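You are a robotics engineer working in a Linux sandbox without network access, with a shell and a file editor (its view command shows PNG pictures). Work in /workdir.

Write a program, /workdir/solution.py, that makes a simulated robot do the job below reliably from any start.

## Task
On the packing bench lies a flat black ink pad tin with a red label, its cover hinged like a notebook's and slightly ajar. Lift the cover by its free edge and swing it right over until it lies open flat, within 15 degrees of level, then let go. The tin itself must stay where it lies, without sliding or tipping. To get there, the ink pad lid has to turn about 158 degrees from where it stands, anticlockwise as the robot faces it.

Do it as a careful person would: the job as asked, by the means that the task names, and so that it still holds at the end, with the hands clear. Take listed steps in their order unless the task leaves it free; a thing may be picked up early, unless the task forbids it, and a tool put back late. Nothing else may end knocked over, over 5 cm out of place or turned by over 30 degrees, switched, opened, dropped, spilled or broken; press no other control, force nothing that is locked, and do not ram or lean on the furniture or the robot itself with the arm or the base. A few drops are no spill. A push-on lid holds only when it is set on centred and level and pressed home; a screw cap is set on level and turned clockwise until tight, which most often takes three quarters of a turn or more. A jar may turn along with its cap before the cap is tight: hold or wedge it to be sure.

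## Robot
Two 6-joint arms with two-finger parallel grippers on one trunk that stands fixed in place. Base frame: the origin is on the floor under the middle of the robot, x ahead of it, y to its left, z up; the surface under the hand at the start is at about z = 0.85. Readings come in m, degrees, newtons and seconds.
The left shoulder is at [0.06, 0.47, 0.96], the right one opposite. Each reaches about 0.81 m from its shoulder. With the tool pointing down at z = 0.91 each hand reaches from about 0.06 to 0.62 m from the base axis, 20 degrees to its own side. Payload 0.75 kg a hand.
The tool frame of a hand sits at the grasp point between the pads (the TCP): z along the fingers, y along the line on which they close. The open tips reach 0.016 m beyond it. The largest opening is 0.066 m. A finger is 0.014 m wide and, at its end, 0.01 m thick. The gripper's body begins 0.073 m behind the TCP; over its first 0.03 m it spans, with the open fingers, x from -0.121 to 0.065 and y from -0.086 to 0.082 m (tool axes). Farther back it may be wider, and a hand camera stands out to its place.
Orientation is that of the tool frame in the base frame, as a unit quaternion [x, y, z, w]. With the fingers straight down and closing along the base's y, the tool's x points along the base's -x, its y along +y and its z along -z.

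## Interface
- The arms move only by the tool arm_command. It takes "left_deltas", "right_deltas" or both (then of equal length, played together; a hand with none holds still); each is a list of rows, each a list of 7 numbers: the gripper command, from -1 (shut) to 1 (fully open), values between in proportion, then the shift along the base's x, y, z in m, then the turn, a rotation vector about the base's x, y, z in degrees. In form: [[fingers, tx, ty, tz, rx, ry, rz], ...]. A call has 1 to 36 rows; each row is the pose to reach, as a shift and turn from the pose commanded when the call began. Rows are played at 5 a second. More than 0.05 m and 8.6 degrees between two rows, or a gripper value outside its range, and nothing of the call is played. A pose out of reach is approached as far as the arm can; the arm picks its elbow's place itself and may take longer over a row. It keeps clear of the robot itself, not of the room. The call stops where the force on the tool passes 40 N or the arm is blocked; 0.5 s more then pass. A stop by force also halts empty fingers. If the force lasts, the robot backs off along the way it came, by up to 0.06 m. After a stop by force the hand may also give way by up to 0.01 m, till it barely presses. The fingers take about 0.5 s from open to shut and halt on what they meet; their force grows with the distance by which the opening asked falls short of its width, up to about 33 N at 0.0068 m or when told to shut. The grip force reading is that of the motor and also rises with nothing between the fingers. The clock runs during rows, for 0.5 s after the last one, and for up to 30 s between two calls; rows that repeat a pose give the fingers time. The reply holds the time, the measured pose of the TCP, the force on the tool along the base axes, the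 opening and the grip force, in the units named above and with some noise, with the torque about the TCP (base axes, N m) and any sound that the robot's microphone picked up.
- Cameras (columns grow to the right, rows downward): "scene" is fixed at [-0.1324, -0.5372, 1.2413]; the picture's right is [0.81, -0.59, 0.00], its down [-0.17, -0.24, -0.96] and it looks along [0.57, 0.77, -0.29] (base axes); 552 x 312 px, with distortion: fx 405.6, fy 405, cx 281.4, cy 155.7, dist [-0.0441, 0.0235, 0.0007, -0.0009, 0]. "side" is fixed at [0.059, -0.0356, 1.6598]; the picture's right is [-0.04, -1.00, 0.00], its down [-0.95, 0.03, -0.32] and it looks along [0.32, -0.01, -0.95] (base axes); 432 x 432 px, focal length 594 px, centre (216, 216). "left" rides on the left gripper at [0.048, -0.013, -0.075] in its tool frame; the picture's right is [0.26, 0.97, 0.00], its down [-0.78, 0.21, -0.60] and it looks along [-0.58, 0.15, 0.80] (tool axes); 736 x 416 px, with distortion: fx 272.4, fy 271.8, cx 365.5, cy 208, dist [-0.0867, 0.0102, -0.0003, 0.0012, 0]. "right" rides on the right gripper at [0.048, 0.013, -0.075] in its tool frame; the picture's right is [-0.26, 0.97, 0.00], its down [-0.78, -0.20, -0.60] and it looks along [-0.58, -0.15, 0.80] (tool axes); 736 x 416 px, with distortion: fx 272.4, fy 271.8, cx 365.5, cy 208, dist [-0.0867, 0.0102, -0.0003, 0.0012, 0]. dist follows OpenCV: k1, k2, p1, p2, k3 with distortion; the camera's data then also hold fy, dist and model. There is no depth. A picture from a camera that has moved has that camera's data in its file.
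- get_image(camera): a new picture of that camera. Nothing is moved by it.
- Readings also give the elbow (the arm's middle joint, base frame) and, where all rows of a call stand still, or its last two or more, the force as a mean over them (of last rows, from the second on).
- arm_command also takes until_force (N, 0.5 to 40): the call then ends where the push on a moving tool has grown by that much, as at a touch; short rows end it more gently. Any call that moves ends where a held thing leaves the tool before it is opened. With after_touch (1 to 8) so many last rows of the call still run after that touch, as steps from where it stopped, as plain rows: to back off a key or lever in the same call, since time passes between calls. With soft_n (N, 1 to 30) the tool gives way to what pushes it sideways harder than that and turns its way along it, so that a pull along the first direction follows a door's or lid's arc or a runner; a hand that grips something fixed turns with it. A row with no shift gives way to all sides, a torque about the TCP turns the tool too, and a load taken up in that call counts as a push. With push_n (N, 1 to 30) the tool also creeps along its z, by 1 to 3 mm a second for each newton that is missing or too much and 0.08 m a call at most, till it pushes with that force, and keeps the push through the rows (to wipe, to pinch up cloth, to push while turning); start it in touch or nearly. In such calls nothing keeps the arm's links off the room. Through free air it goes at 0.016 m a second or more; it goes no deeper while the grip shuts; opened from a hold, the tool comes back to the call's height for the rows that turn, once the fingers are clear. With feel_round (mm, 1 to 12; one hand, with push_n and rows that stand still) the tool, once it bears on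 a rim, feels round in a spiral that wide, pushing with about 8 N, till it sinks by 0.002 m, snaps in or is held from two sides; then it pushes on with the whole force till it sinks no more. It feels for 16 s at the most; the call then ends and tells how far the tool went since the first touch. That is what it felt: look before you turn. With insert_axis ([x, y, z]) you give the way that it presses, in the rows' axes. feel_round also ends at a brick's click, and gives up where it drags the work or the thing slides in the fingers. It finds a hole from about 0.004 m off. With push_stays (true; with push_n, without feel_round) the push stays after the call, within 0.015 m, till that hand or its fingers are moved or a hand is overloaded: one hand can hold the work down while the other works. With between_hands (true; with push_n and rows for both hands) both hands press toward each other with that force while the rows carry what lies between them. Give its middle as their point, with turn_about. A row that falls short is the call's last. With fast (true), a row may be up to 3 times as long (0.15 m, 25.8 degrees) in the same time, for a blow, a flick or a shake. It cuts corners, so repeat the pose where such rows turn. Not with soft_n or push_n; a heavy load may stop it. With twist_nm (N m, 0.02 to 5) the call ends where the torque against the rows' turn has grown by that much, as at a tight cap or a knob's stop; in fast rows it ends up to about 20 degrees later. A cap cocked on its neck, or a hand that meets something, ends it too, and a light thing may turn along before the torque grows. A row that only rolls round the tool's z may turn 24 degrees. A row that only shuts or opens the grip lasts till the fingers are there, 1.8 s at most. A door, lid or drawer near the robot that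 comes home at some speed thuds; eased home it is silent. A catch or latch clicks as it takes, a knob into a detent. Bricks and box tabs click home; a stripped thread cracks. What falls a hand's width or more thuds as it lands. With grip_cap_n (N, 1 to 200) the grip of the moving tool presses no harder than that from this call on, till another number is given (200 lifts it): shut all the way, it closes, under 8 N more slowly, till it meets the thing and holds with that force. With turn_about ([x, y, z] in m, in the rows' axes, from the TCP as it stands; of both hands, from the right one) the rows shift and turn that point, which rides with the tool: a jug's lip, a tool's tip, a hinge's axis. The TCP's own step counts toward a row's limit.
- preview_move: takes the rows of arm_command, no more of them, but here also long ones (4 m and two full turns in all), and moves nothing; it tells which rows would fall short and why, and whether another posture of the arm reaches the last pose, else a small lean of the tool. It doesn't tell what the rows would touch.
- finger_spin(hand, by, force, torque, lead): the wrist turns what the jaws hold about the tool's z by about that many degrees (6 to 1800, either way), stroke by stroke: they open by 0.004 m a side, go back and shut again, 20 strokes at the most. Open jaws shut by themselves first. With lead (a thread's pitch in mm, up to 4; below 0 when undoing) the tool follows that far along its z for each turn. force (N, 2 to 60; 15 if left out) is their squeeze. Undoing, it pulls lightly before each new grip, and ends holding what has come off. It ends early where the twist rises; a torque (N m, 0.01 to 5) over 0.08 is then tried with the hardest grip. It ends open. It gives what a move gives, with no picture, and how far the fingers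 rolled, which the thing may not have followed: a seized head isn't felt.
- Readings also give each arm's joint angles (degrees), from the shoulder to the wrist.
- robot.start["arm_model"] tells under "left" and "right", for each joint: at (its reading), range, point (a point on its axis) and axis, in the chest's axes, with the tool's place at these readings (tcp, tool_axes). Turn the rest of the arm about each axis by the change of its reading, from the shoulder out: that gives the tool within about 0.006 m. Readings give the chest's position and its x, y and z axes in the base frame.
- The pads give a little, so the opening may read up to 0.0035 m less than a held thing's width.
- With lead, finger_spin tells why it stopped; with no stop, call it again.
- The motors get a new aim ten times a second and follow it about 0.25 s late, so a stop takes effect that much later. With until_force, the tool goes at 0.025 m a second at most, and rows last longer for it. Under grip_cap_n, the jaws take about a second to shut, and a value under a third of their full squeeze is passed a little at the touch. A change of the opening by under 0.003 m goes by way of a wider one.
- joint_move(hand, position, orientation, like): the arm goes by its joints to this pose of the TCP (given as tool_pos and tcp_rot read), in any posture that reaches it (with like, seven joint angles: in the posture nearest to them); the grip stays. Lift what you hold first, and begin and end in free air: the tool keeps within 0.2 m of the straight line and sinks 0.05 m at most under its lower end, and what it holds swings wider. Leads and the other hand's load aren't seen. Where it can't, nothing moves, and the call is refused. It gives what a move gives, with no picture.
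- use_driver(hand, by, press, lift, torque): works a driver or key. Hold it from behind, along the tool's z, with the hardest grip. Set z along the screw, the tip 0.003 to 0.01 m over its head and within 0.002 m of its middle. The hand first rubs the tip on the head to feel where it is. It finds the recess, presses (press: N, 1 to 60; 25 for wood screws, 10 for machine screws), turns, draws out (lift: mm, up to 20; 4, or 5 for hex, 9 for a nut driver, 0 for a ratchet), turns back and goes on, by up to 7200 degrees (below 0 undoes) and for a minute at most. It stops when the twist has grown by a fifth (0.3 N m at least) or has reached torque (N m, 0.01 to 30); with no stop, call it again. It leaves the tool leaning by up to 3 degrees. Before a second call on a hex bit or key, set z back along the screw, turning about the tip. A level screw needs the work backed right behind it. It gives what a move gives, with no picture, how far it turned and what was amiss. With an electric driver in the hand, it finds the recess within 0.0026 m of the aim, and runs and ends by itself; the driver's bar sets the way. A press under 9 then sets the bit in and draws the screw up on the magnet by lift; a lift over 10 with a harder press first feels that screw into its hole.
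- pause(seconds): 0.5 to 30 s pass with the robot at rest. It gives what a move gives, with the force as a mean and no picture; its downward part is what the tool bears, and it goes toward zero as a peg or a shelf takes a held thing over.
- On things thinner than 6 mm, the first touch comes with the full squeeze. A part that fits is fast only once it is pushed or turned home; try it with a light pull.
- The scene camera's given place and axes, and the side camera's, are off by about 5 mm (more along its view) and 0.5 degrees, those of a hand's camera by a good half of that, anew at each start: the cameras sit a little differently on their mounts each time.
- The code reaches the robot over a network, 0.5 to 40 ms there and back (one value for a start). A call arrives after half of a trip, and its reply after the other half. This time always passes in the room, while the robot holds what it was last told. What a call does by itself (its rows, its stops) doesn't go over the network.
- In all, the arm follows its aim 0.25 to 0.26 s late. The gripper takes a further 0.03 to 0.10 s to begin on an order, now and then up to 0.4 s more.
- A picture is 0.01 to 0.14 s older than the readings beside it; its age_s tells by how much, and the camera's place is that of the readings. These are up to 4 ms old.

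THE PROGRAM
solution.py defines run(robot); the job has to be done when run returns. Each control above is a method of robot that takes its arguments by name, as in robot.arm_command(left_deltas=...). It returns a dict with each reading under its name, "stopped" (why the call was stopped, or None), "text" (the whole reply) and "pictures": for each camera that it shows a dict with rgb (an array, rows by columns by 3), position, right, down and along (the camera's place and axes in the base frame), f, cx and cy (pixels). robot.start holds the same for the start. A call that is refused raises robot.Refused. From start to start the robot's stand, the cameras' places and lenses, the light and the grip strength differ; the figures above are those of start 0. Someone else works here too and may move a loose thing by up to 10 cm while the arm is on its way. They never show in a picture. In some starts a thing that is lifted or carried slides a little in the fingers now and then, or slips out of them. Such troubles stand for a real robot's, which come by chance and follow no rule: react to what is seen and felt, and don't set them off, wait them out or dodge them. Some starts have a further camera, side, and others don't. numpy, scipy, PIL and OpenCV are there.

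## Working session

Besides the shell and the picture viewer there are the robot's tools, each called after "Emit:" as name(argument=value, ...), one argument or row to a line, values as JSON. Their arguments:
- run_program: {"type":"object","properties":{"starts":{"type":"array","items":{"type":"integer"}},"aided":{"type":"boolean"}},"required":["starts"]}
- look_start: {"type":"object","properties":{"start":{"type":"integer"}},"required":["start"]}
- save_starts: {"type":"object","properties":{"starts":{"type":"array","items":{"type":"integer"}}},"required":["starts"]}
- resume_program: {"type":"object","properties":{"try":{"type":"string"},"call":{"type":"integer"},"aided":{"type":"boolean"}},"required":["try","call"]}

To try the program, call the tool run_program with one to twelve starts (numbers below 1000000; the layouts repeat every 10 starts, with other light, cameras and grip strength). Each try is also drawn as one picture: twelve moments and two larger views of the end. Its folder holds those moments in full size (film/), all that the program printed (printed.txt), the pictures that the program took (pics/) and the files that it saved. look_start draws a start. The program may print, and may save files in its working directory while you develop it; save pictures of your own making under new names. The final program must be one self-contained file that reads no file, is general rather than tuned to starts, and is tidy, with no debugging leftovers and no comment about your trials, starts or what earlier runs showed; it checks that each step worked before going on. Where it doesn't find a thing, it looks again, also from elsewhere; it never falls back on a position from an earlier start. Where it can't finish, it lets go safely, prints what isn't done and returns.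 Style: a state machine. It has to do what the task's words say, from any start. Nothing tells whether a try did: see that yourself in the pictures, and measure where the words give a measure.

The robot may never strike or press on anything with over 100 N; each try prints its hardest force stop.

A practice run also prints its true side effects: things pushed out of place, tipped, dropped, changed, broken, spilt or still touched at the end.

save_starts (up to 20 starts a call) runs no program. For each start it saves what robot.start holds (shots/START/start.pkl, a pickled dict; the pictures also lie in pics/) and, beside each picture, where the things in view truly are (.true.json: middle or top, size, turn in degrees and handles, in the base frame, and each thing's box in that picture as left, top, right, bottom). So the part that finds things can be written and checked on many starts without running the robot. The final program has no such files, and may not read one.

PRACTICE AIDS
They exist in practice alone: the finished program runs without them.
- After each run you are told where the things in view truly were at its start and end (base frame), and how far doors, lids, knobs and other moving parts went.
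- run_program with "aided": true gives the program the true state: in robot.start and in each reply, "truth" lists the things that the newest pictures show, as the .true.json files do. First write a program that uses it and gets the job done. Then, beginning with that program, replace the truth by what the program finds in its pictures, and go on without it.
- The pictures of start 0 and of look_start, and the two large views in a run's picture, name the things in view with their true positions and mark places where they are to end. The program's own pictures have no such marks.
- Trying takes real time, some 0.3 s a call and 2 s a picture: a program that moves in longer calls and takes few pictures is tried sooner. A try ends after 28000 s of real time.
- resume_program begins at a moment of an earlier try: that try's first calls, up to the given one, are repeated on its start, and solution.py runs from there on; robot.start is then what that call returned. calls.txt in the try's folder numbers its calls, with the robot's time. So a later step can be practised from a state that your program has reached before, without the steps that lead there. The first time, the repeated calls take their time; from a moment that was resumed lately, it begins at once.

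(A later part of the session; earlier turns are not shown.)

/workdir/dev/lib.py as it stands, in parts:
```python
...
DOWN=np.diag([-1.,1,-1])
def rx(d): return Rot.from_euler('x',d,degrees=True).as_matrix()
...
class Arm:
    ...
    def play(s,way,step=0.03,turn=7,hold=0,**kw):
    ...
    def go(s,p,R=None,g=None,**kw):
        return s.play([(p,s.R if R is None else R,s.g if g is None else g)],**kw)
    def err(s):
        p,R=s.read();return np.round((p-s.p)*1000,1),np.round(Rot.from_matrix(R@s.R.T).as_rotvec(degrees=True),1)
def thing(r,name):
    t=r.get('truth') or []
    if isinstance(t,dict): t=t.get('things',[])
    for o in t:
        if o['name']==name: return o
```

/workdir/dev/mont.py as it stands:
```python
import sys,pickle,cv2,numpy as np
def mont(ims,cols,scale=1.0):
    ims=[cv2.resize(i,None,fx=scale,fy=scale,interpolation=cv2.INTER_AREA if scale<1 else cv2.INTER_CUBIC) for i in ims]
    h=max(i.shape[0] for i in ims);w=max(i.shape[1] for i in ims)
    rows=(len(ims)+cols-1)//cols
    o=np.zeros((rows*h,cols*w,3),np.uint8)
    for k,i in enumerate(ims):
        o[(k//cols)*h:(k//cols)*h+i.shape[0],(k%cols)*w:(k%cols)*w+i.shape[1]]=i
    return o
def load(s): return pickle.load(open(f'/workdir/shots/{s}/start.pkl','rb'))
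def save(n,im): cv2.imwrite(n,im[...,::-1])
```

View /workdir/dev/m.png

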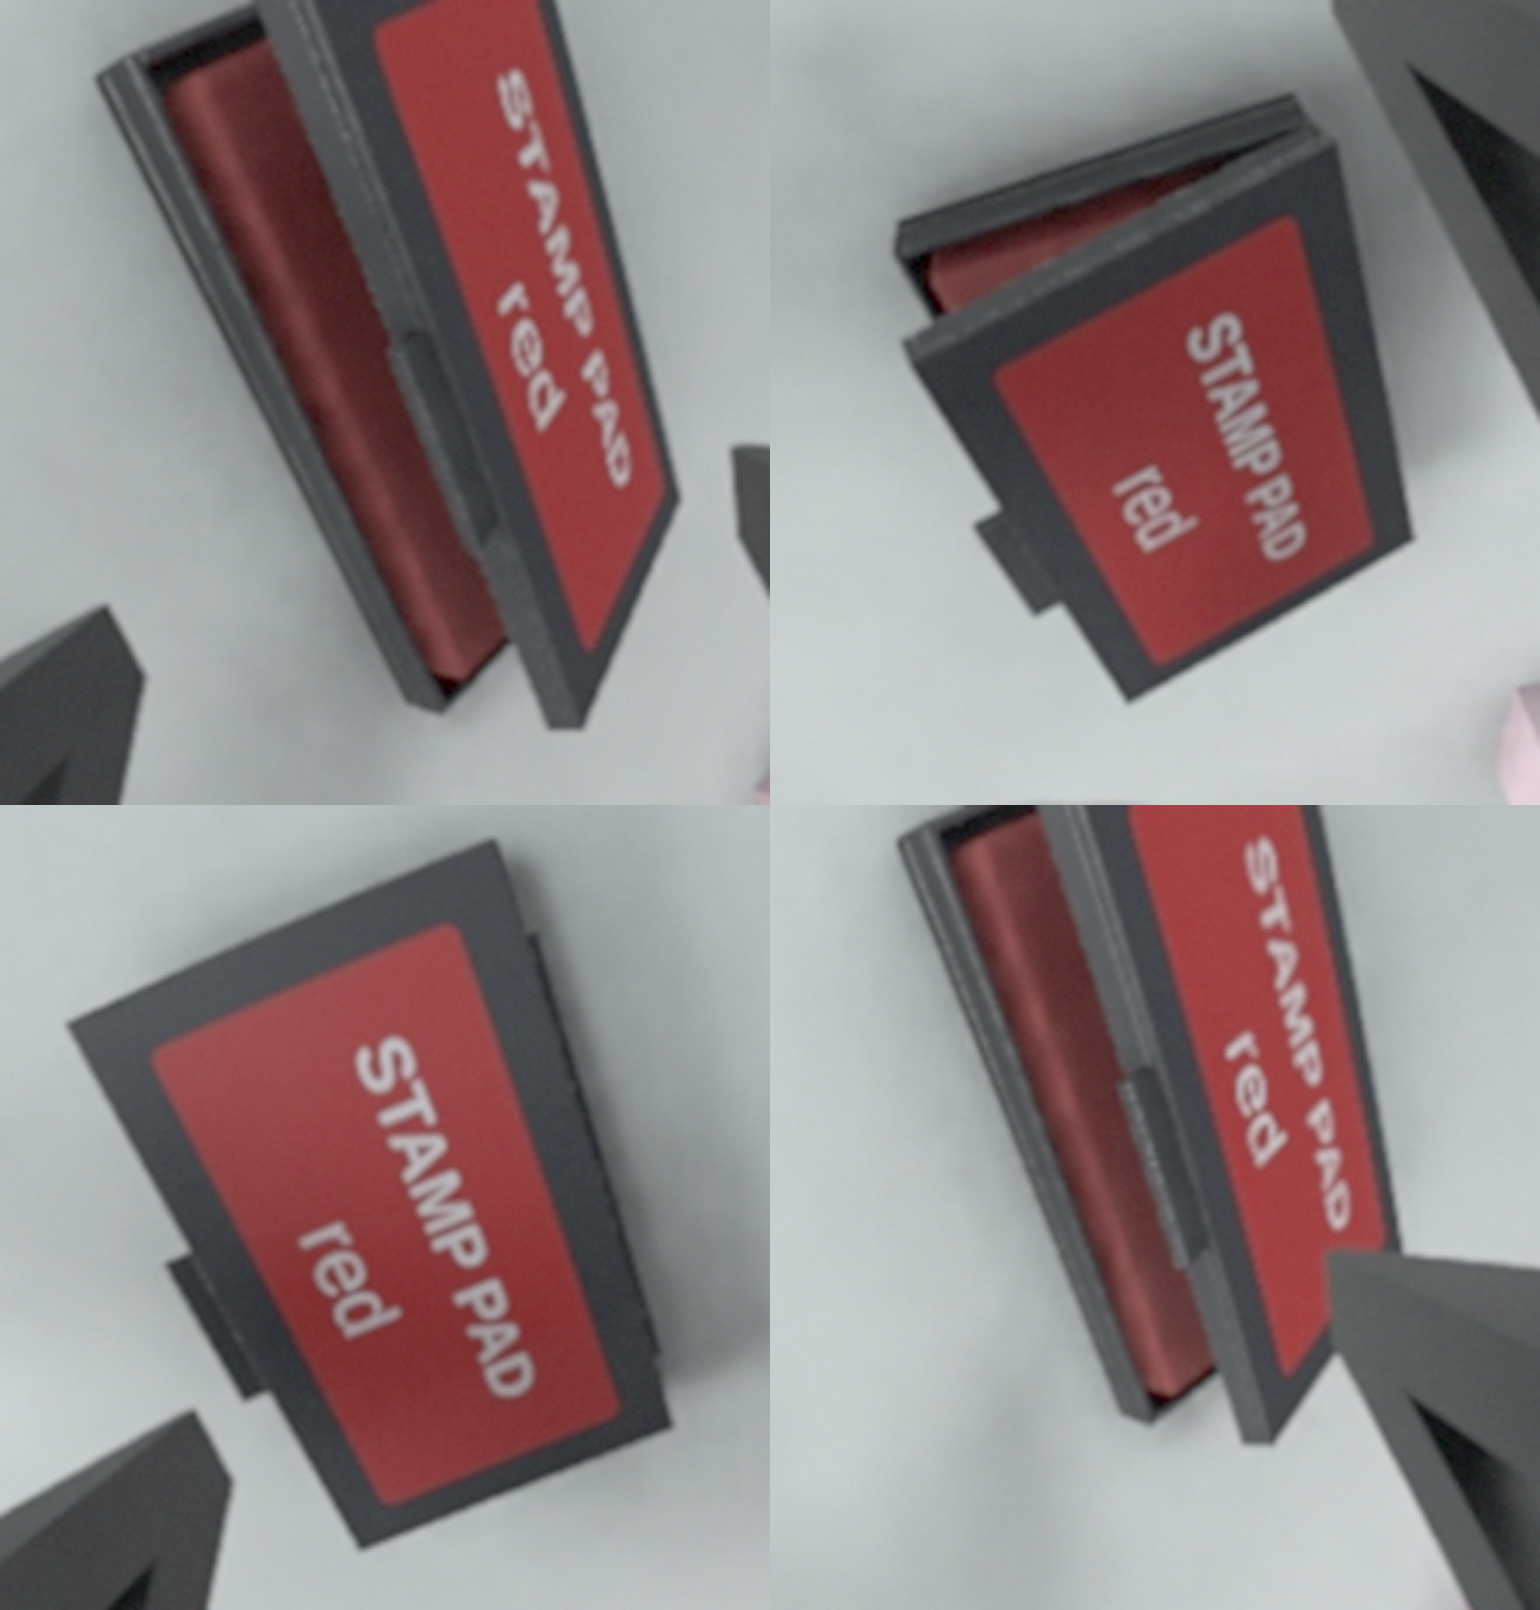

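```bash
cd /workdir/dev; cat > ba.py <<'E'
from mont import *
from lib import *
from scipy.optimize import least_squares
np.set_printoptions(precision=4,suppress=True,linewidth=150)
L=pickle.load(open('../runs/002_start2/log.pkl','rb'))
names='W H0 Hb Wb T lx l0 l1 tx tr tz0 tz1 r0 rim'.split()
g0=dict(W=.074,H0=-.01,Hb=0.0,Wb=.074,T=.007,lx=.044,l0=.009,l1=.065,tx=.015,tr=.08,tz0=.002,tz1=.005,r0=0.0,rim=0.0)
th=np.radians(17.4)
def lid(x,r,n): return np.array([x,-r*np.cos(th)+n*np.sin(th),r*np.sin(th)+n*np.cos(th)])
def pts(g):
    X=.055
    return dict(bnf0=[-X,-g['Wb'],-.01],bnf1=[-X,-g['Wb'],g['Hb']],bff0=[X,-g['Wb'],-.01],bff1=[X,-g['Wb'],g['Hb']],bnh0=[-X,g['H0']+.01,-.01],
     lnf0=lid(-X,g['W'],g['rim']),lnf1=lid(-X,g['W'],g['T']),lff0=lid(X,g['W'],g['rim']),lff1=lid(X,g['W'],g['T']),lnh1=lid(-X,g['r0'],g['T']),lfh1=lid(X,g['r0'],g['T']),
     anf=lid(-g['lx'],g['l1'],g['T']),aff=lid(g['lx'],g['l1'],g['T']),anh=lid(-g['lx'],g['l0'],g['T']),afh=lid(g['lx'],g['l0'],g['T']),
     tn0=lid(-g['tx'],g['tr'],g['tz0']),tn1=lid(-g['tx'],g['tr'],g['tz1']),tf0=lid(g['tx'],g['tr'],g['tz0']),tf1=lid(g['tx'],g['tr'],g['tz1']),rn1=lid(-g['tx'],g['W'],g['tz1']),rf1=lid(g['tx'],g['W'],g['tz1']))
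obs={3:((240,0),(0,0),dict(bnf0=(97,76),bnf1=(135,52),bff0=(408,700),bff1=(442,712),lff0=(549,727),lff1=(583,728),lfh1=(680,497),anf=(372,28),aff=(591,657),afh=(665,493),tn0=(388,347),tn1=(403,342),rn1=(419,329),tf0=(475,553),rf1=(498,520))),
5:((290,150),(770,0),dict(bnf0=(901,221),bnf1=(895,252),bnh0=(1295,94),lnf0=(904,341),lnf1=(914,362),lnh1=(1337,142),lfh1=(1413,539),lff1=(1129,702),anf=(992,372),anh=(1297,212),afh=(1376,545),aff=(1159,668),tn0=(975,524),tf1=(1036,614))),
9:((215,0),(0,805),dict(lnf1=(68,1024),lnh1=(495,839),lfh1=(672,1426),lff1=(362,1549),anf=(148,1053),anh=(458,919),afh=(622,1413),aff=(387,1510),tn1=(167,1264),tf1=(246,1400))),
2:((290,0),(770,805),dict(bnf0=(898,843),bnf1=(931,822),bff0=(1122,1413),bff1=(1150,1424),lff0=(1244,1442),lff1=(1273,1443),aff=(1287,1379),tn0=(1117,1083),rn1=(1146,1066),tf0=(1181,1267)))}
piv=np.array([.36,-.012,.86])
def proj(P,pic,d):
    R=np.array([pic['right'],pic['down'],pic['along']])@Rot.from_rotvec(d[:3]).as_matrix().T
    Q=(P-pic['position']-d[3:])@R.T
    K=np.array([[pic['f'],0,pic['cx']],[0,pic['fy'],pic['cy']],[0,0,1]])
    return cv2.projectPoints(Q,np.zeros(3),np.zeros(3),K,np.array(pic['dist']))[0][:,0]
def res(x):
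    g=dict(zip(names,x));P=pts(g);o=[]
    for k,(i,(off,z,ob)) in enumerate(obs.items()):
        pic=L[i][3]['pictures']['right']
        uv=(np.array(list(ob.values()))-z+.5)/3.5-.5+off
        o.append((proj(np.array([P[n] for n in ob])+piv,pic,x[len(names)+6*k:][:6])-uv).ravel())
    return np.concatenate(o)
r=least_squares(res,np.r_[[g0[n] for n in names],np.zeros(24)],x_scale='jac')
print({n:round(v*1000,1) for n,v in zip(names,r.x)},np.std(r.fun))
for k in range(4):
    d=r.x[len(names)+6*k:][:6];pic=L[list(obs)[k]][3]['pictures']['right']
    tcp=np.array(L[list(obs)[k]][2]['right_tool_pos'])
    print(np.degrees(d[:3]),d[3:]*1000,(pic['position']+d[3:]+Rot.from_rotvec(d[:3]).apply(tcp-pic['position'])-tcp)*1000)
E
python3 ba.py
```

```text
{'W': np.float64(-42.8), 'H0': np.float64(109.7), 'Hb': np.float64(-0.0), 'Wb': np.float64(-48.3), 'T': np.float64(43.3), 'lx': np.float64(47.0), 'l0': np.float64(-104.8), 'l1': np.float64(-52.0), 'tx': np.float64(15.0), 'tr': np.float64(-36.7), 'tz0': np.float64(39.4), 'tz1': np.float64(40.7), 'r0': np.float64(-114.1), 'rim': np.float64(37.0)} 0.5017952642660616
[ 1.5842  2.6734 -5.1936] [  3.4562 124.1144   5.5321] [  4.4597 121.3151   4.3973]
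[ 2.2183  0.7861 -5.0816] [ -3.1412 129.4206   2.2002] [ -5.3465 128.1278   1.0375]
[ 3.289  -0.978  -3.8047] [ -4.5825 126.4639   3.1749] [ -5.0392 127.3135   2.5617]
[ 1.0913  2.0717 -5.4478] [  2.2443 127.3102   7.7541] [  2.5563 124.1582   6.618 ]
```

```bash
cd /workdir/dev; sed -i 's/    return np.concatenate(o)/    o.append([(g["Wb"]-.073)*1e5]);return np.concatenate(o)/' ba.py; python3 ba.py
```

```text
{'W': np.float64(73.0), 'H0': np.float64(-11.6), 'Hb': np.float64(-0.0), 'Wb': np.float64(73.0), 'T': np.float64(7.0), 'lx': np.float64(47.0), 'l0': np.float64(10.9), 'l1': np.float64(63.8), 'tx': np.float64(15.0), 'tr': np.float64(79.0), 'tz0': np.float64(3.1), 'tz1': np.float64(4.4), 'r0': np.float64(1.7), 'rim': np.float64(0.8)} 0.4992545146377101
[ 1.5842  2.6734 -5.1936] [3.4562 2.8134 5.5321] [4.4597 0.0142 4.3973]
[ 2.2183  0.7861 -5.0816] [-3.1412  8.1196  2.2002] [-5.3465  6.8268  1.0375]
[ 3.289  -0.978  -3.8047] [-4.5825  5.163   3.1749] [-5.0392  6.0125  2.5617]
[ 1.0913  2.0717 -5.4478] [2.2443 6.0092 7.7541] [2.5563 2.8573 6.618 ]
```

```bash
cd /workdir; cat > dev/e2.py <<'E'
def run(robot):
    piv=np.array(thing(robot.start,'ink pad lid')['pivot'])
    a=Arm(robot,'right');b=Arm(robot,'left')
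    r=b.go([0.3,0.33,1.08])
    tip=np.array([0,-.033,.016])
    off=np.array([.003,.001,.005])
    def pose(rad,th,al):
        R=rx(al)@DOWN
        t=piv+[0,-rad*np.cos(np.radians(th)),rad*np.sin(np.radians(th))]
        return t-R@tip-off,R,1
    log=[]
    def look(n):
        q=robot.get_image(camera='right');s=robot.get_image(camera='scene')
        l=thing(s,'ink pad lid') or {};t=thing(s,'red ink pad') or {}
        print(n,a.err(),l.get('now'),t.get('centre'),t.get('yaw'),t.get('tilt'))
        log.append((a.p,a.R,a.last,q,s))
    a.play([pose(.15,40,55)])
    a.play([pose(.11,15,55)],step=.01,hold=2);look('pre')
    a.play([pose(.09,11,55)],step=.003,hold=2);look('pre2')
    a.play([pose(.070,11,55)],step=.002,hold=2);look('in')
    th=11
    for t2 in [25,45,70,100,130,155,170]:
        a.play([pose(.066,t,55-15*t/175) for t in np.arange(th+2,t2+.1,2.)],hold=1);look(t2);th=t2
    a.go(a.p+[0,-.02,.08],step=.01);look('out')
    robot.pause(seconds=10);look('end')
    pickle.dump(log,open('log.pkl','wb'))
E
cat dev/lib.py dev/e2.py > solution.py
```

```text
(no output)
```

Emit:
run_program(
  starts=[2],
  aided=true,
)

```text
start 2: the program ran to its end; ended at 46 s after 38 calls; force stops 0; side effects: none; picture: runs/003_start2/film.png
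truly, at the start (base frame, m): ink pad lid middle [0.36, -0.048, 0.877], turned to 17.4 degrees (shut 0.0, open 175.0); red ink pad middle [0.36, -0.048, 0.857], turned 0.0 degrees; pink tampon box middle [0.555, 0.21, 0.9], turned -87.0 degrees; scale power switch middle [0.489, -0.312, 0.872], turned to -9.0 degrees (shut -9.0, open 9.0); pink tampon box middle [0.57, 0.05, 0.9], turned -99.0 degrees; bench scale middle [0.575, -0.37, 0.859], turned -90.0 degrees; yellow pad pack middle [0.69, 0.19, 0.904], turned -95.0 degrees; yellow pad pack middle [0.64, 0.37, 0.904], turned -76.0 degrees; blue liner pack middle [0.71, 0.01, 0.891], turned -86.0 degrees
truly, at the end (base frame, m): ink pad lid middle [0.363, 0.034, 0.862], turned to 169.0 degrees (shut 0.0, open 175.0); red ink pad middle [0.359, -0.041, 0.857], turned -3.0 degrees; pink tampon box middle [0.57, 0.05, 0.9], turned -99.0 degrees; pink tampon box middle [0.555, 0.21, 0.9], turned -87.0 degrees; blue liner pack middle [0.71, 0.01, 0.891], turned -86.0 degrees; yellow pad pack middle [0.69, 0.19, 0.904], turned -95.0 degrees; yellow pad pack middle [0.64, 0.37, 0.904], turned -76.0 degrees; scale power switch middle [0.489, -0.312, 0.872], turned to -9.0 degrees (shut -9.0, open 9.0)
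truly, parts that move: ink pad lid turns from 0 (shut) to 175 (open) degrees: 17.4 at the start, 17.4 to 169 on the way, 169 at the end; scale power switch turns from -9 (shut) to 9 (open) degrees: -9 at the start, -9 to -9 on the way, -9 at the end
pre (array([-0.2, -0.8,  6.1]), array([ 0.9, -0.3, -0.7])) 17.4 [0.36, -0.048, 0.857] 0.0 0
pre2 (array([-2.6, -3.6,  1. ]), array([ 0.4,  0.3, -0.8])) 17.4 [0.36, -0.048, 0.857] 0.0 0
in (array([-2.8, -3.7,  1.8]), array([ 0.4,  0.1, -0.7])) 17.4 [0.36, -0.048, 0.857] 0.0 0
25 (array([-3.4, -4.2, -8.9]), array([-0.1,  1.1, -0.9])) 17.4 [0.36, -0.048, 0.857] 0.0 0
45 (array([ -2.2,  -4.4, -15.7]), array([-1.1,  1.7, -0.8])) 29.6 [0.36, -0.043, 0.857] -2.0 0
70 (array([-2.6, -4.7, -7.1]), array([-0.4,  0.8, -0.7])) 55.4 [0.36, -0.041, 0.857] -3.0 0
100 (array([-0.2, -3.5,  0.4]), array([ 0.5,  0.3, -0.9])) 87.3 [0.359, -0.041, 0.857] -3.0 0
130 (array([-1.6, -4.1, -0.6]), array([ 0.2,  0.1, -0.6])) 118.0 [0.359, -0.041, 0.857] -3.0 0
155 (array([-1.1, -3.7, -0.9]), array([ 0.1,  0.2, -0.8])) 147.9 [0.359, -0.041, 0.857] -3.0 0
170 (array([-1.8, -4.5,  0. ]), array([ 0.1,  0.1, -0.6])) 167.3 [0.359, -0.041, 0.857] -3.0 0
out (array([ -2.6,  -3.1, -27. ]), array([-2. ,  1.4, -0.5])) 169.0 [0.359, -0.041, 0.857] -3.0 0
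end (array([ -2.6,  -3.1, -27. ]), array([-2. ,  1.4, -0.5])) 169.0 [0.359, -0.041, 0.857] -3.0 0
```

```bash
cd /workdir/dev; python3 -c "
from mont import *
L=pickle.load(open('../runs/003_start2/log.pkl','rb'))
g=lambda im:(255*(im/255.)**0.6).astype(np.uint8)
save('m.png',mont([g(l[3]['pictures']['right']['rgb'][:300,150:600]) for l in L],4,1.0))
save('m2.png',mont([g(l[4]['pictures']['scene']['rgb'][150:312,130:330]) for l in L],4,2.2))
for l in L: print(l[2]['right_joint angles'],l[2]['right_wrist_force'])
"
```

```text
[32.9, 13.3, 0.0, 118.6, 80.9, 44.2, -27.8] [4.1, -0.3, 5.0]
[35.2, 16.5, 0.0, 117.4, 83.4, 42.3, -29.1] [-9.4, -8.4, 2.3]
[37.7, 18.4, 0.0, 114.9, 84.4, 40.5, -28.3] [-8.5, -8.9, 3.6]
[39.4, 18.5, 0.0, 111.9, 77.7, 39.1, -19.4] [-3.2, -3.6, -4.7]
[41.4, 18.5, 0.0, 107.3, 68.5, 38.6, -7.8] [-0.9, -1.8, -7.6]
[44.4, 18.5, 0.0, 101.2, 59.5, 38.4, 4.0] [-6.9, -7.9, -2.8]
[48.2, 22.4, 0.0, 91.9, 50.3, 38.6, 16.2] [-12.4, -13.2, -0.2]
[51.4, 28.2, 0.0, 84.0, 43.2, 38.9, 24.6] [-10.3, -13.6, 0.7]
[53.1, 33.1, 0.0, 79.1, 39.3, 38.8, 29.0] [-12.3, -17.3, 0.5]
[53.8, 35.3, 0.0, 77.7, 37.7, 38.4, 30.3] [-9.6, -12.9, 2.0]
[52.6, 29.7, 0.0, 75.9, 32.2, 47.1, 37.0] [-0.7, 0.3, -9.2]
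[52.6, 29.7, 0.0, 75.9, 32.2, 47.1, 37.0] [-0.7, 0.3, -9.2]
```

View /workdir/dev/m.png

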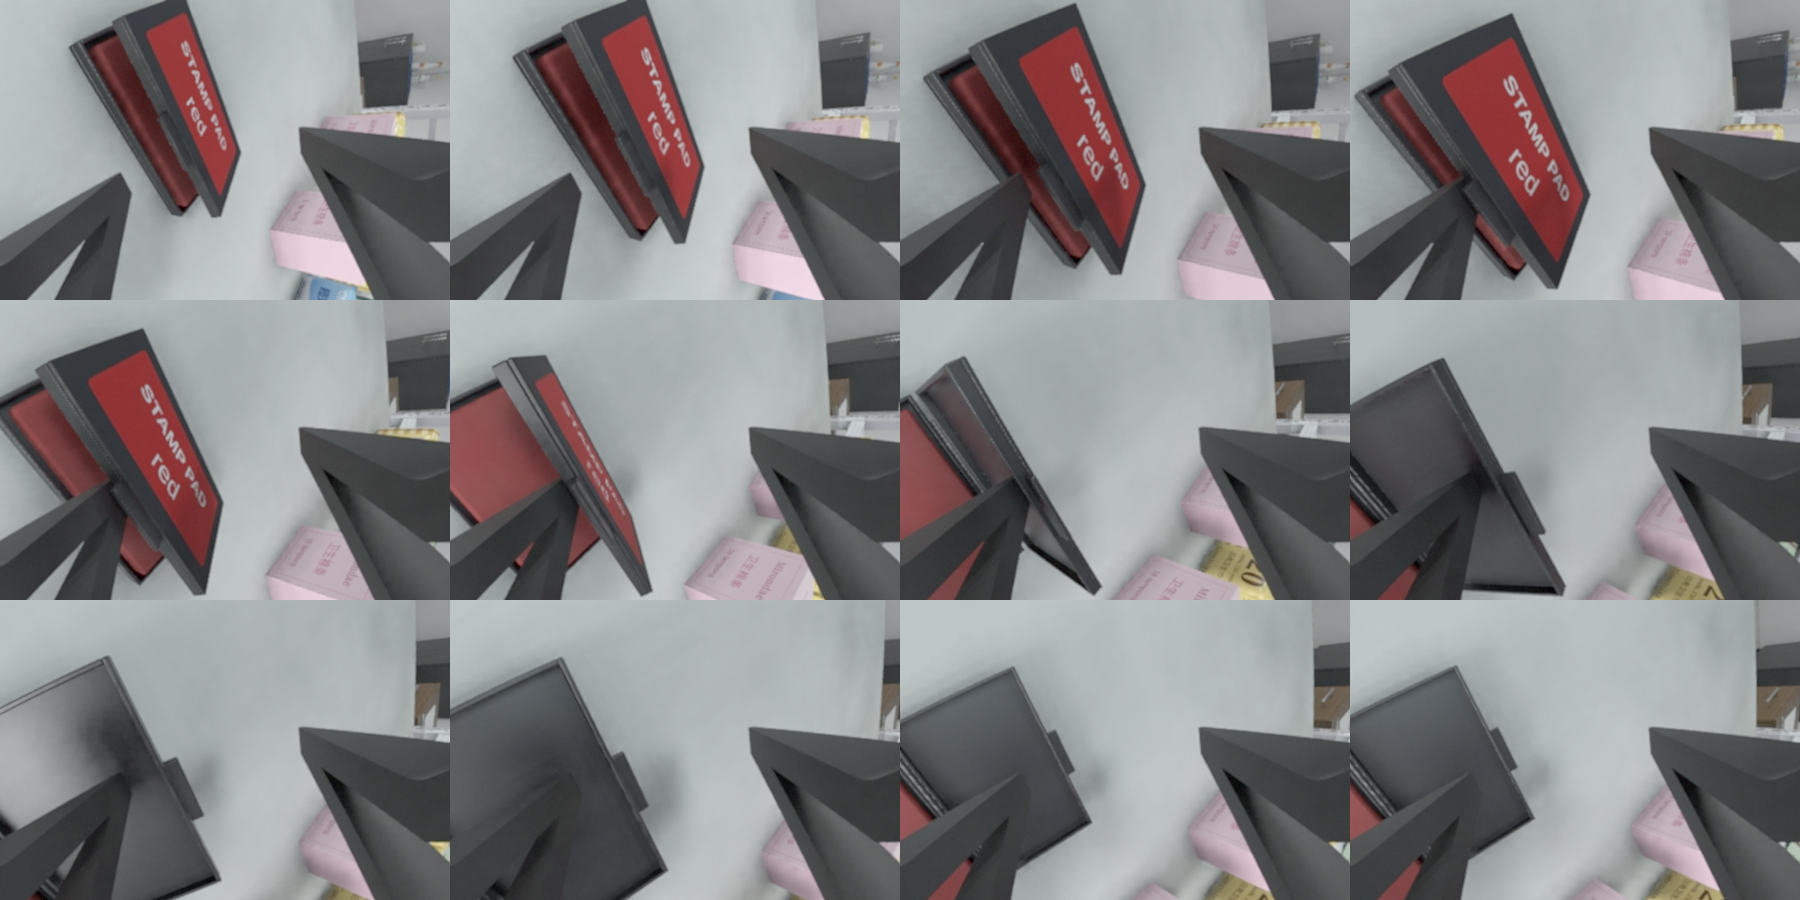

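View /workdir/dev/m2.png

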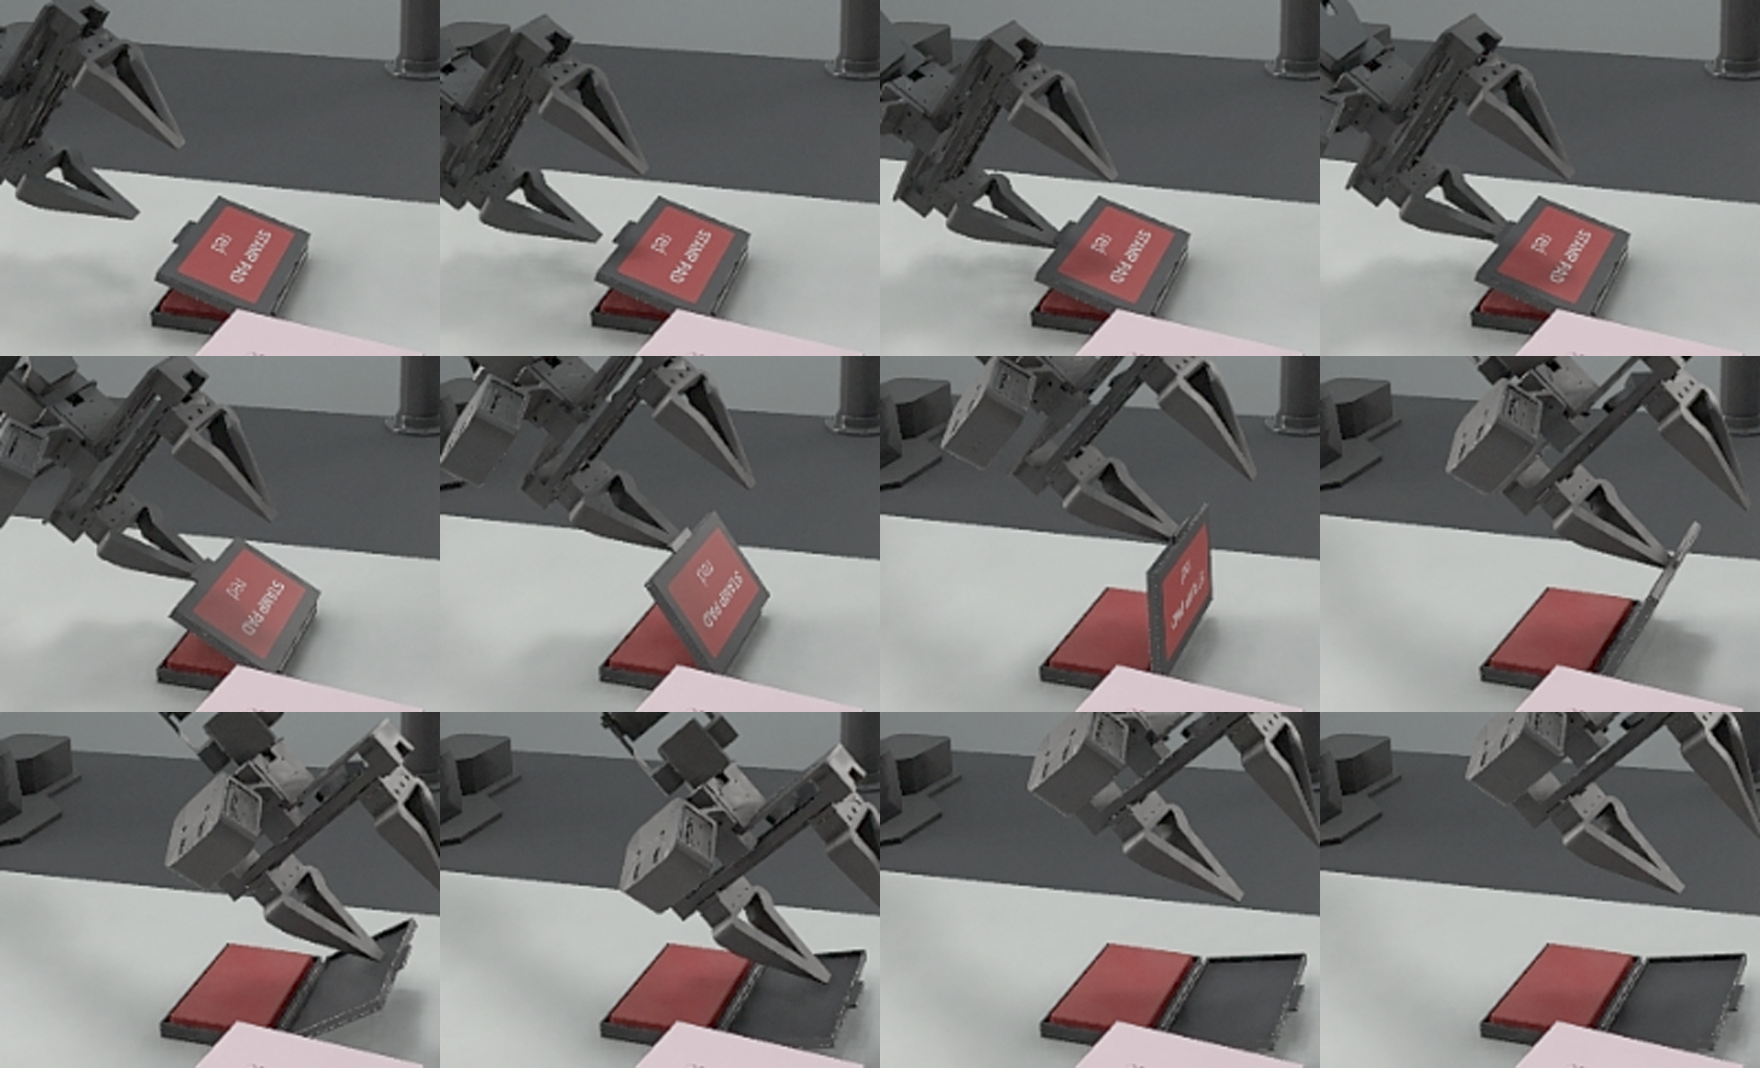

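```bash
cd /workdir; cat > dev/kin.py <<'E'
class Kin:
    def __init__(s,start,side):
        m=start['arm_model'][side]
        s.idx=[i for i,r in enumerate(m['range']) if r[1]>r[0]]
        C=np.array(start['chest axes'],float).T;o=np.array(start['chest position'])
        s.at=np.radians(np.array(m['at'])[s.idx]);s.rng=np.radians(np.array(m['range'])[s.idx])
        s.pt=np.array(m['point'])[s.idx]@C.T+o;ax=np.array(m['axis'])[s.idx]@C.T;s.ax=ax/np.linalg.norm(ax,axis=1)[:,None]
        s.p0=C@m['tcp']+o;s.R0=Rot.from_matrix(C@np.array(m['tool_axes']).T).as_matrix()
    def fk(s,q,jac=False):
        R=np.eye(3);t=np.zeros(3);A=[];P=[]
        for a,p,d in zip(s.ax,s.pt,q-s.at):
            A.append(R@a);P.append(R@p+t)
            r=cv2.Rodrigues(a*d)[0];t=t+R@(p-r@p);R=R@r
        p=R@s.p0+t;R=R@s.R0
        if not jac: return p,R
        A=np.array(A);return p,R,np.vstack([np.cross(A,p-np.array(P)).T,A.T])
    def ik(s,p,R,q):
        q=np.array(q,float)
        for _ in range(40):
            p1,R1,J=s.fk(q,True);e=np.r_[p-p1,cv2.Rodrigues(R@R1.T)[0].ravel()]
            if np.abs(e).max()<1e-6: break
            d=np.linalg.solve(J.T@J+1e-6*np.eye(6),J.T@e);q+=d*min(1,.3/np.abs(d).max())
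        return q
    def joints(s,r,side): return np.radians(np.array(r[side+'_joint angles'])[s.idx])
E
cat > dev/e3.py <<'E'
def run(robot):
    piv=np.array(thing(robot.start,'ink pad lid')['pivot'])
    a=Arm(robot,'right');b=Arm(robot,'left');K=Kin(robot.start,'right')
    r=b.go([0.3,0.33,1.08])
    log=[]
    r=a.go(piv+[0,-.1,.10],rx(55)@DOWN,hold=2)
    q0=K.ik(a.p,a.R,K.joints(r,'right'))
    log.append((q0,a.p,a.R,r))
    for amp in [np.array([1,1,1,1,1,1.]),np.array([1,-1,1,-1,1,-1.])]:
      for k in [.5,1,1.5,2,2.5,3,3.5,3,2.5,2,1.5,1,.5,0,-.5,-1,-1.5,-2,-2.5,-3,-3.5,-3,-2.5,-2,-1.5,-1,-.5,0]:
        q=q0+np.radians(amp*k*np.array([1,1,1,1,1,1]))
        p,R=K.fk(q);r=a.go(p,R)
        log.append((q,a.p,a.R,r))
        if k in(3.5,-3.5):
            r=a.go(p,R,hold=5);log.append((q,a.p,a.R,r))
    pickle.dump((robot.start,log),open('log.pkl','wb'))
E
cat dev/lib.py dev/kin.py dev/e3.py > solution.py
```

```text
(no output)
```

Emit:
run_program(
  starts=[2,3,4],
  aided=true,
)

```text
start 2: the program ran to its end; ended at 52 s after 62 calls; force stops 0; side effects: none; picture: runs/004_start2/film.png
truly, at the start (base frame, m): ink pad lid middle [0.36, -0.048, 0.877], turned to 17.4 degrees (shut 0.0, open 175.0); red ink pad middle [0.36, -0.048, 0.857], turned 0.0 degrees; pink tampon box middle [0.555, 0.21, 0.9], turned -87.0 degrees; scale power switch middle [0.489, -0.312, 0.872], turned to -9.0 degrees (shut -9.0, open 9.0); pink tampon box middle [0.57, 0.05, 0.9], turned -99.0 degrees; bench scale middle [0.575, -0.37, 0.859], turned -90.0 degrees; yellow pad pack middle [0.69, 0.19, 0.904], turned -95.0 degrees; yellow pad pack middle [0.64, 0.37, 0.904], turned -76.0 degrees; blue liner pack middle [0.71, 0.01,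 0.891], turned -86.0 degrees
truly, at the end (base frame, m): ink pad lid middle [0.36, -0.048, 0.877], turned to 17.4 degrees (shut 0.0, open 175.0); red ink pad middle [0.36, -0.048, 0.857], turned 0.0 degrees; scale power switch middle [0.489, -0.312, 0.872], turned to -9.0 degrees (shut -9.0, open 9.0); pink tampon box middle [0.57, 0.05, 0.9], turned -99.0 degrees; pink tampon box middle [0.555, 0.21, 0.9], turned -87.0 degrees; bench scale middle [0.575, -0.37, 0.859], turned -90.0 degrees; blue liner pack middle [0.71, 0.01, 0.891], turned -86.0 degrees; yellow pad pack middle [0.64, 0.37, 0.904], turned -76.0 degrees; yellow pad pack middle [0.69, 0.19, 0.904], turned -95.0 degrees
truly, parts that move: ink pad lid turns from 0 (shut) to 175 (open) degrees: 17.4 at the start, 17.4 to 17.4 on the way, 17.4 at the end; scale power switch turns from -9 (shut) to 9 (open) degrees: -9 at the start, -9 to -9 on the way, -9 at the end; reader power switch turns from -9 (shut) to 9 (open) degrees: -9 at the start, -9 to -9 on the way, -9 at the end; printer power switch turns from -9 (shut) to 9 (open) degrees: -9 at the start, -9 to -9 on the way, -9 at the end; reader clear key slides from 0 (shut) to 3 (open) mm: -0 at the start, -0 to -0 on the way, -0 at the end

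start 3: the program ran to its end; ended at 53 s after 62 calls; force stops 0; side effects: none; picture: runs/004_start3/film.png
truly, at the start (base frame, m): ink pad lid middle [0.36, -0.098, 0.877], turned to 17.4 degrees (shut 0.0, open 175.0); red ink pad middle [0.36, -0.098, 0.857], turned 0.0 degrees; pink tampon box middle [0.57, 0.0, 0.9], turned -99.0 degrees; pink tampon box middle [0.555, 0.16, 0.9], turned -87.0 degrees; scale power switch middle [0.489, -0.362, 0.872], turned to -9.0 degrees (shut -9.0, open 9.0); bench scale tare button middle [0.489, -0.475, 0.869], slid to -0.0 (shut 0.0, open 0.002); yellow pad pack middle [0.69, 0.14, 0.904], turned -95.0 degrees; bench scale middle [0.575, -0.42, 0.859], turned -90.0 degrees
truly, at the end (base frame, m): ink pad lid middle [0.36, -0.098, 0.877], turned to 17.4 degrees (shut 0.0, open 175.0); red ink pad middle [0.36, -0.098, 0.857], turned 0.0 degrees; scale power switch middle [0.489, -0.362, 0.872], turned to -9.0 degrees (shut -9.0, open 9.0); pink tampon box middle [0.57, 0.0, 0.9], turned -99.0 degrees; bench scale middle [0.575, -0.42, 0.859], turned -90.0 degrees; bench scale tare button middle [0.489, -0.475, 0.869], slid to -0.0 (shut 0.0, open 0.002); pink tampon box middle [0.555, 0.16, 0.9], turned -87.0 degrees; blue liner pack middle [0.71, -0.04, 0.891], turned -86.0 degrees; yellow pad pack middle [0.64, 0.32, 0.904], turned -76.0 degrees
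truly, parts that move: ink pad lid turns from 0 (shut) to 175 (open) degrees: 17.4 at the start, 17.4 to 17.4 on the way, 17.4 at the end; scale power switch turns from -9 (shut) to 9 (open) degrees: -9 at the start, -9 to -9 on the way, -9 at the end; bench scale tare button slides from 0 (shut) to 2 (open) mm: -0 at the start, -0 to -0 on the way, -0 at the end; reader power switch turns from -9 (shut) to 9 (open) degrees: -9 at the start, -9 to -9 on the way, -9 at the end; printer power switch turns from -9 (shut) to 9 (open) degrees: -9 at the start, -9 to -9 on the way, -9 at the end; reader clear key slides from 0 (shut) to 3 (open) mm: -0 at the start, -0 to -0 on the way, -0 at the end

start 4: the program ran to its end; ended at 52 s after 62 calls; force stops 0; side effects: none; picture: runs/004_start4/film.png
truly, at the start (base frame, m): ink pad lid middle [0.36, 0.002, 0.877], turned to 17.4 degrees (shut 0.0, open 175.0); red ink pad middle [0.36, 0.002, 0.857], turned 0.0 degrees; scale power switch middle [0.489, -0.262, 0.872], turned to -9.0 degrees (shut -9.0, open 9.0); pink tampon box middle [0.555, 0.26, 0.9], turned -87.0 degrees; bench scale tare button middle [0.489, -0.375, 0.869], slid to -0.0 (shut 0.0, open 0.002); pink tampon box middle [0.57, 0.1, 0.9], turned -99.0 degrees; bench scale middle [0.575, -0.32, 0.859], turned -90.0 degrees; blue liner pack middle [0.71, 0.06, 0.891], turned -86.0 degrees
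truly, at the end (base frame, m): ink pad lid middle [0.36, 0.002, 0.877], turned to 17.4 degrees (shut 0.0, open 175.0); red ink pad middle [0.36, 0.002, 0.857], turned 0.0 degrees; scale power switch middle [0.489, -0.262, 0.872], turned to -9.0 degrees (shut -9.0, open 9.0); pink tampon box middle [0.57, 0.1, 0.9], turned -99.0 degrees; pink tampon box middle [0.555, 0.26, 0.9], turned -87.0 degrees; bench scale tare button middle [0.489, -0.375, 0.869], slid to -0.0 (shut 0.0, open 0.002); bench scale middle [0.575, -0.32, 0.859], turned -90.0 degrees; blue liner pack middle [0.71, 0.06, 0.891], turned -86.0 degrees; yellow pad pack middle [0.64, 0.42, 0.904], turned -76.0 degrees; yellow pad pack middle [0.69, 0.24, 0.904], turned -95.0 degrees
truly, parts that move: ink pad lid turns from 0 (shut) to 175 (open) degrees: 17.4 at the start, 17.4 to 17.4 on the way, 17.4 at the end; scale power switch turns from -9 (shut) to 9 (open) degrees: -9 at the start, -9 to -9 on the way, -9 at the end; bench scale tare button slides from 0 (shut) to 2 (open) mm: -0 at the start, -0 to -0 on the way, -0 at the end; reader power switch turns from -9 (shut) to 9 (open) degrees: -9 at the start, -9 to -9 on the way, -9 at the end; printer power switch turns from -9 (shut) to 9 (open) degrees: -9 at the start, -9 to -9 on the way, -9 at the end; reader clear key slides from 0 (shut) to 3 (open) mm: -0 at the start, -0 to -0 on the way, -0 at the end
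```

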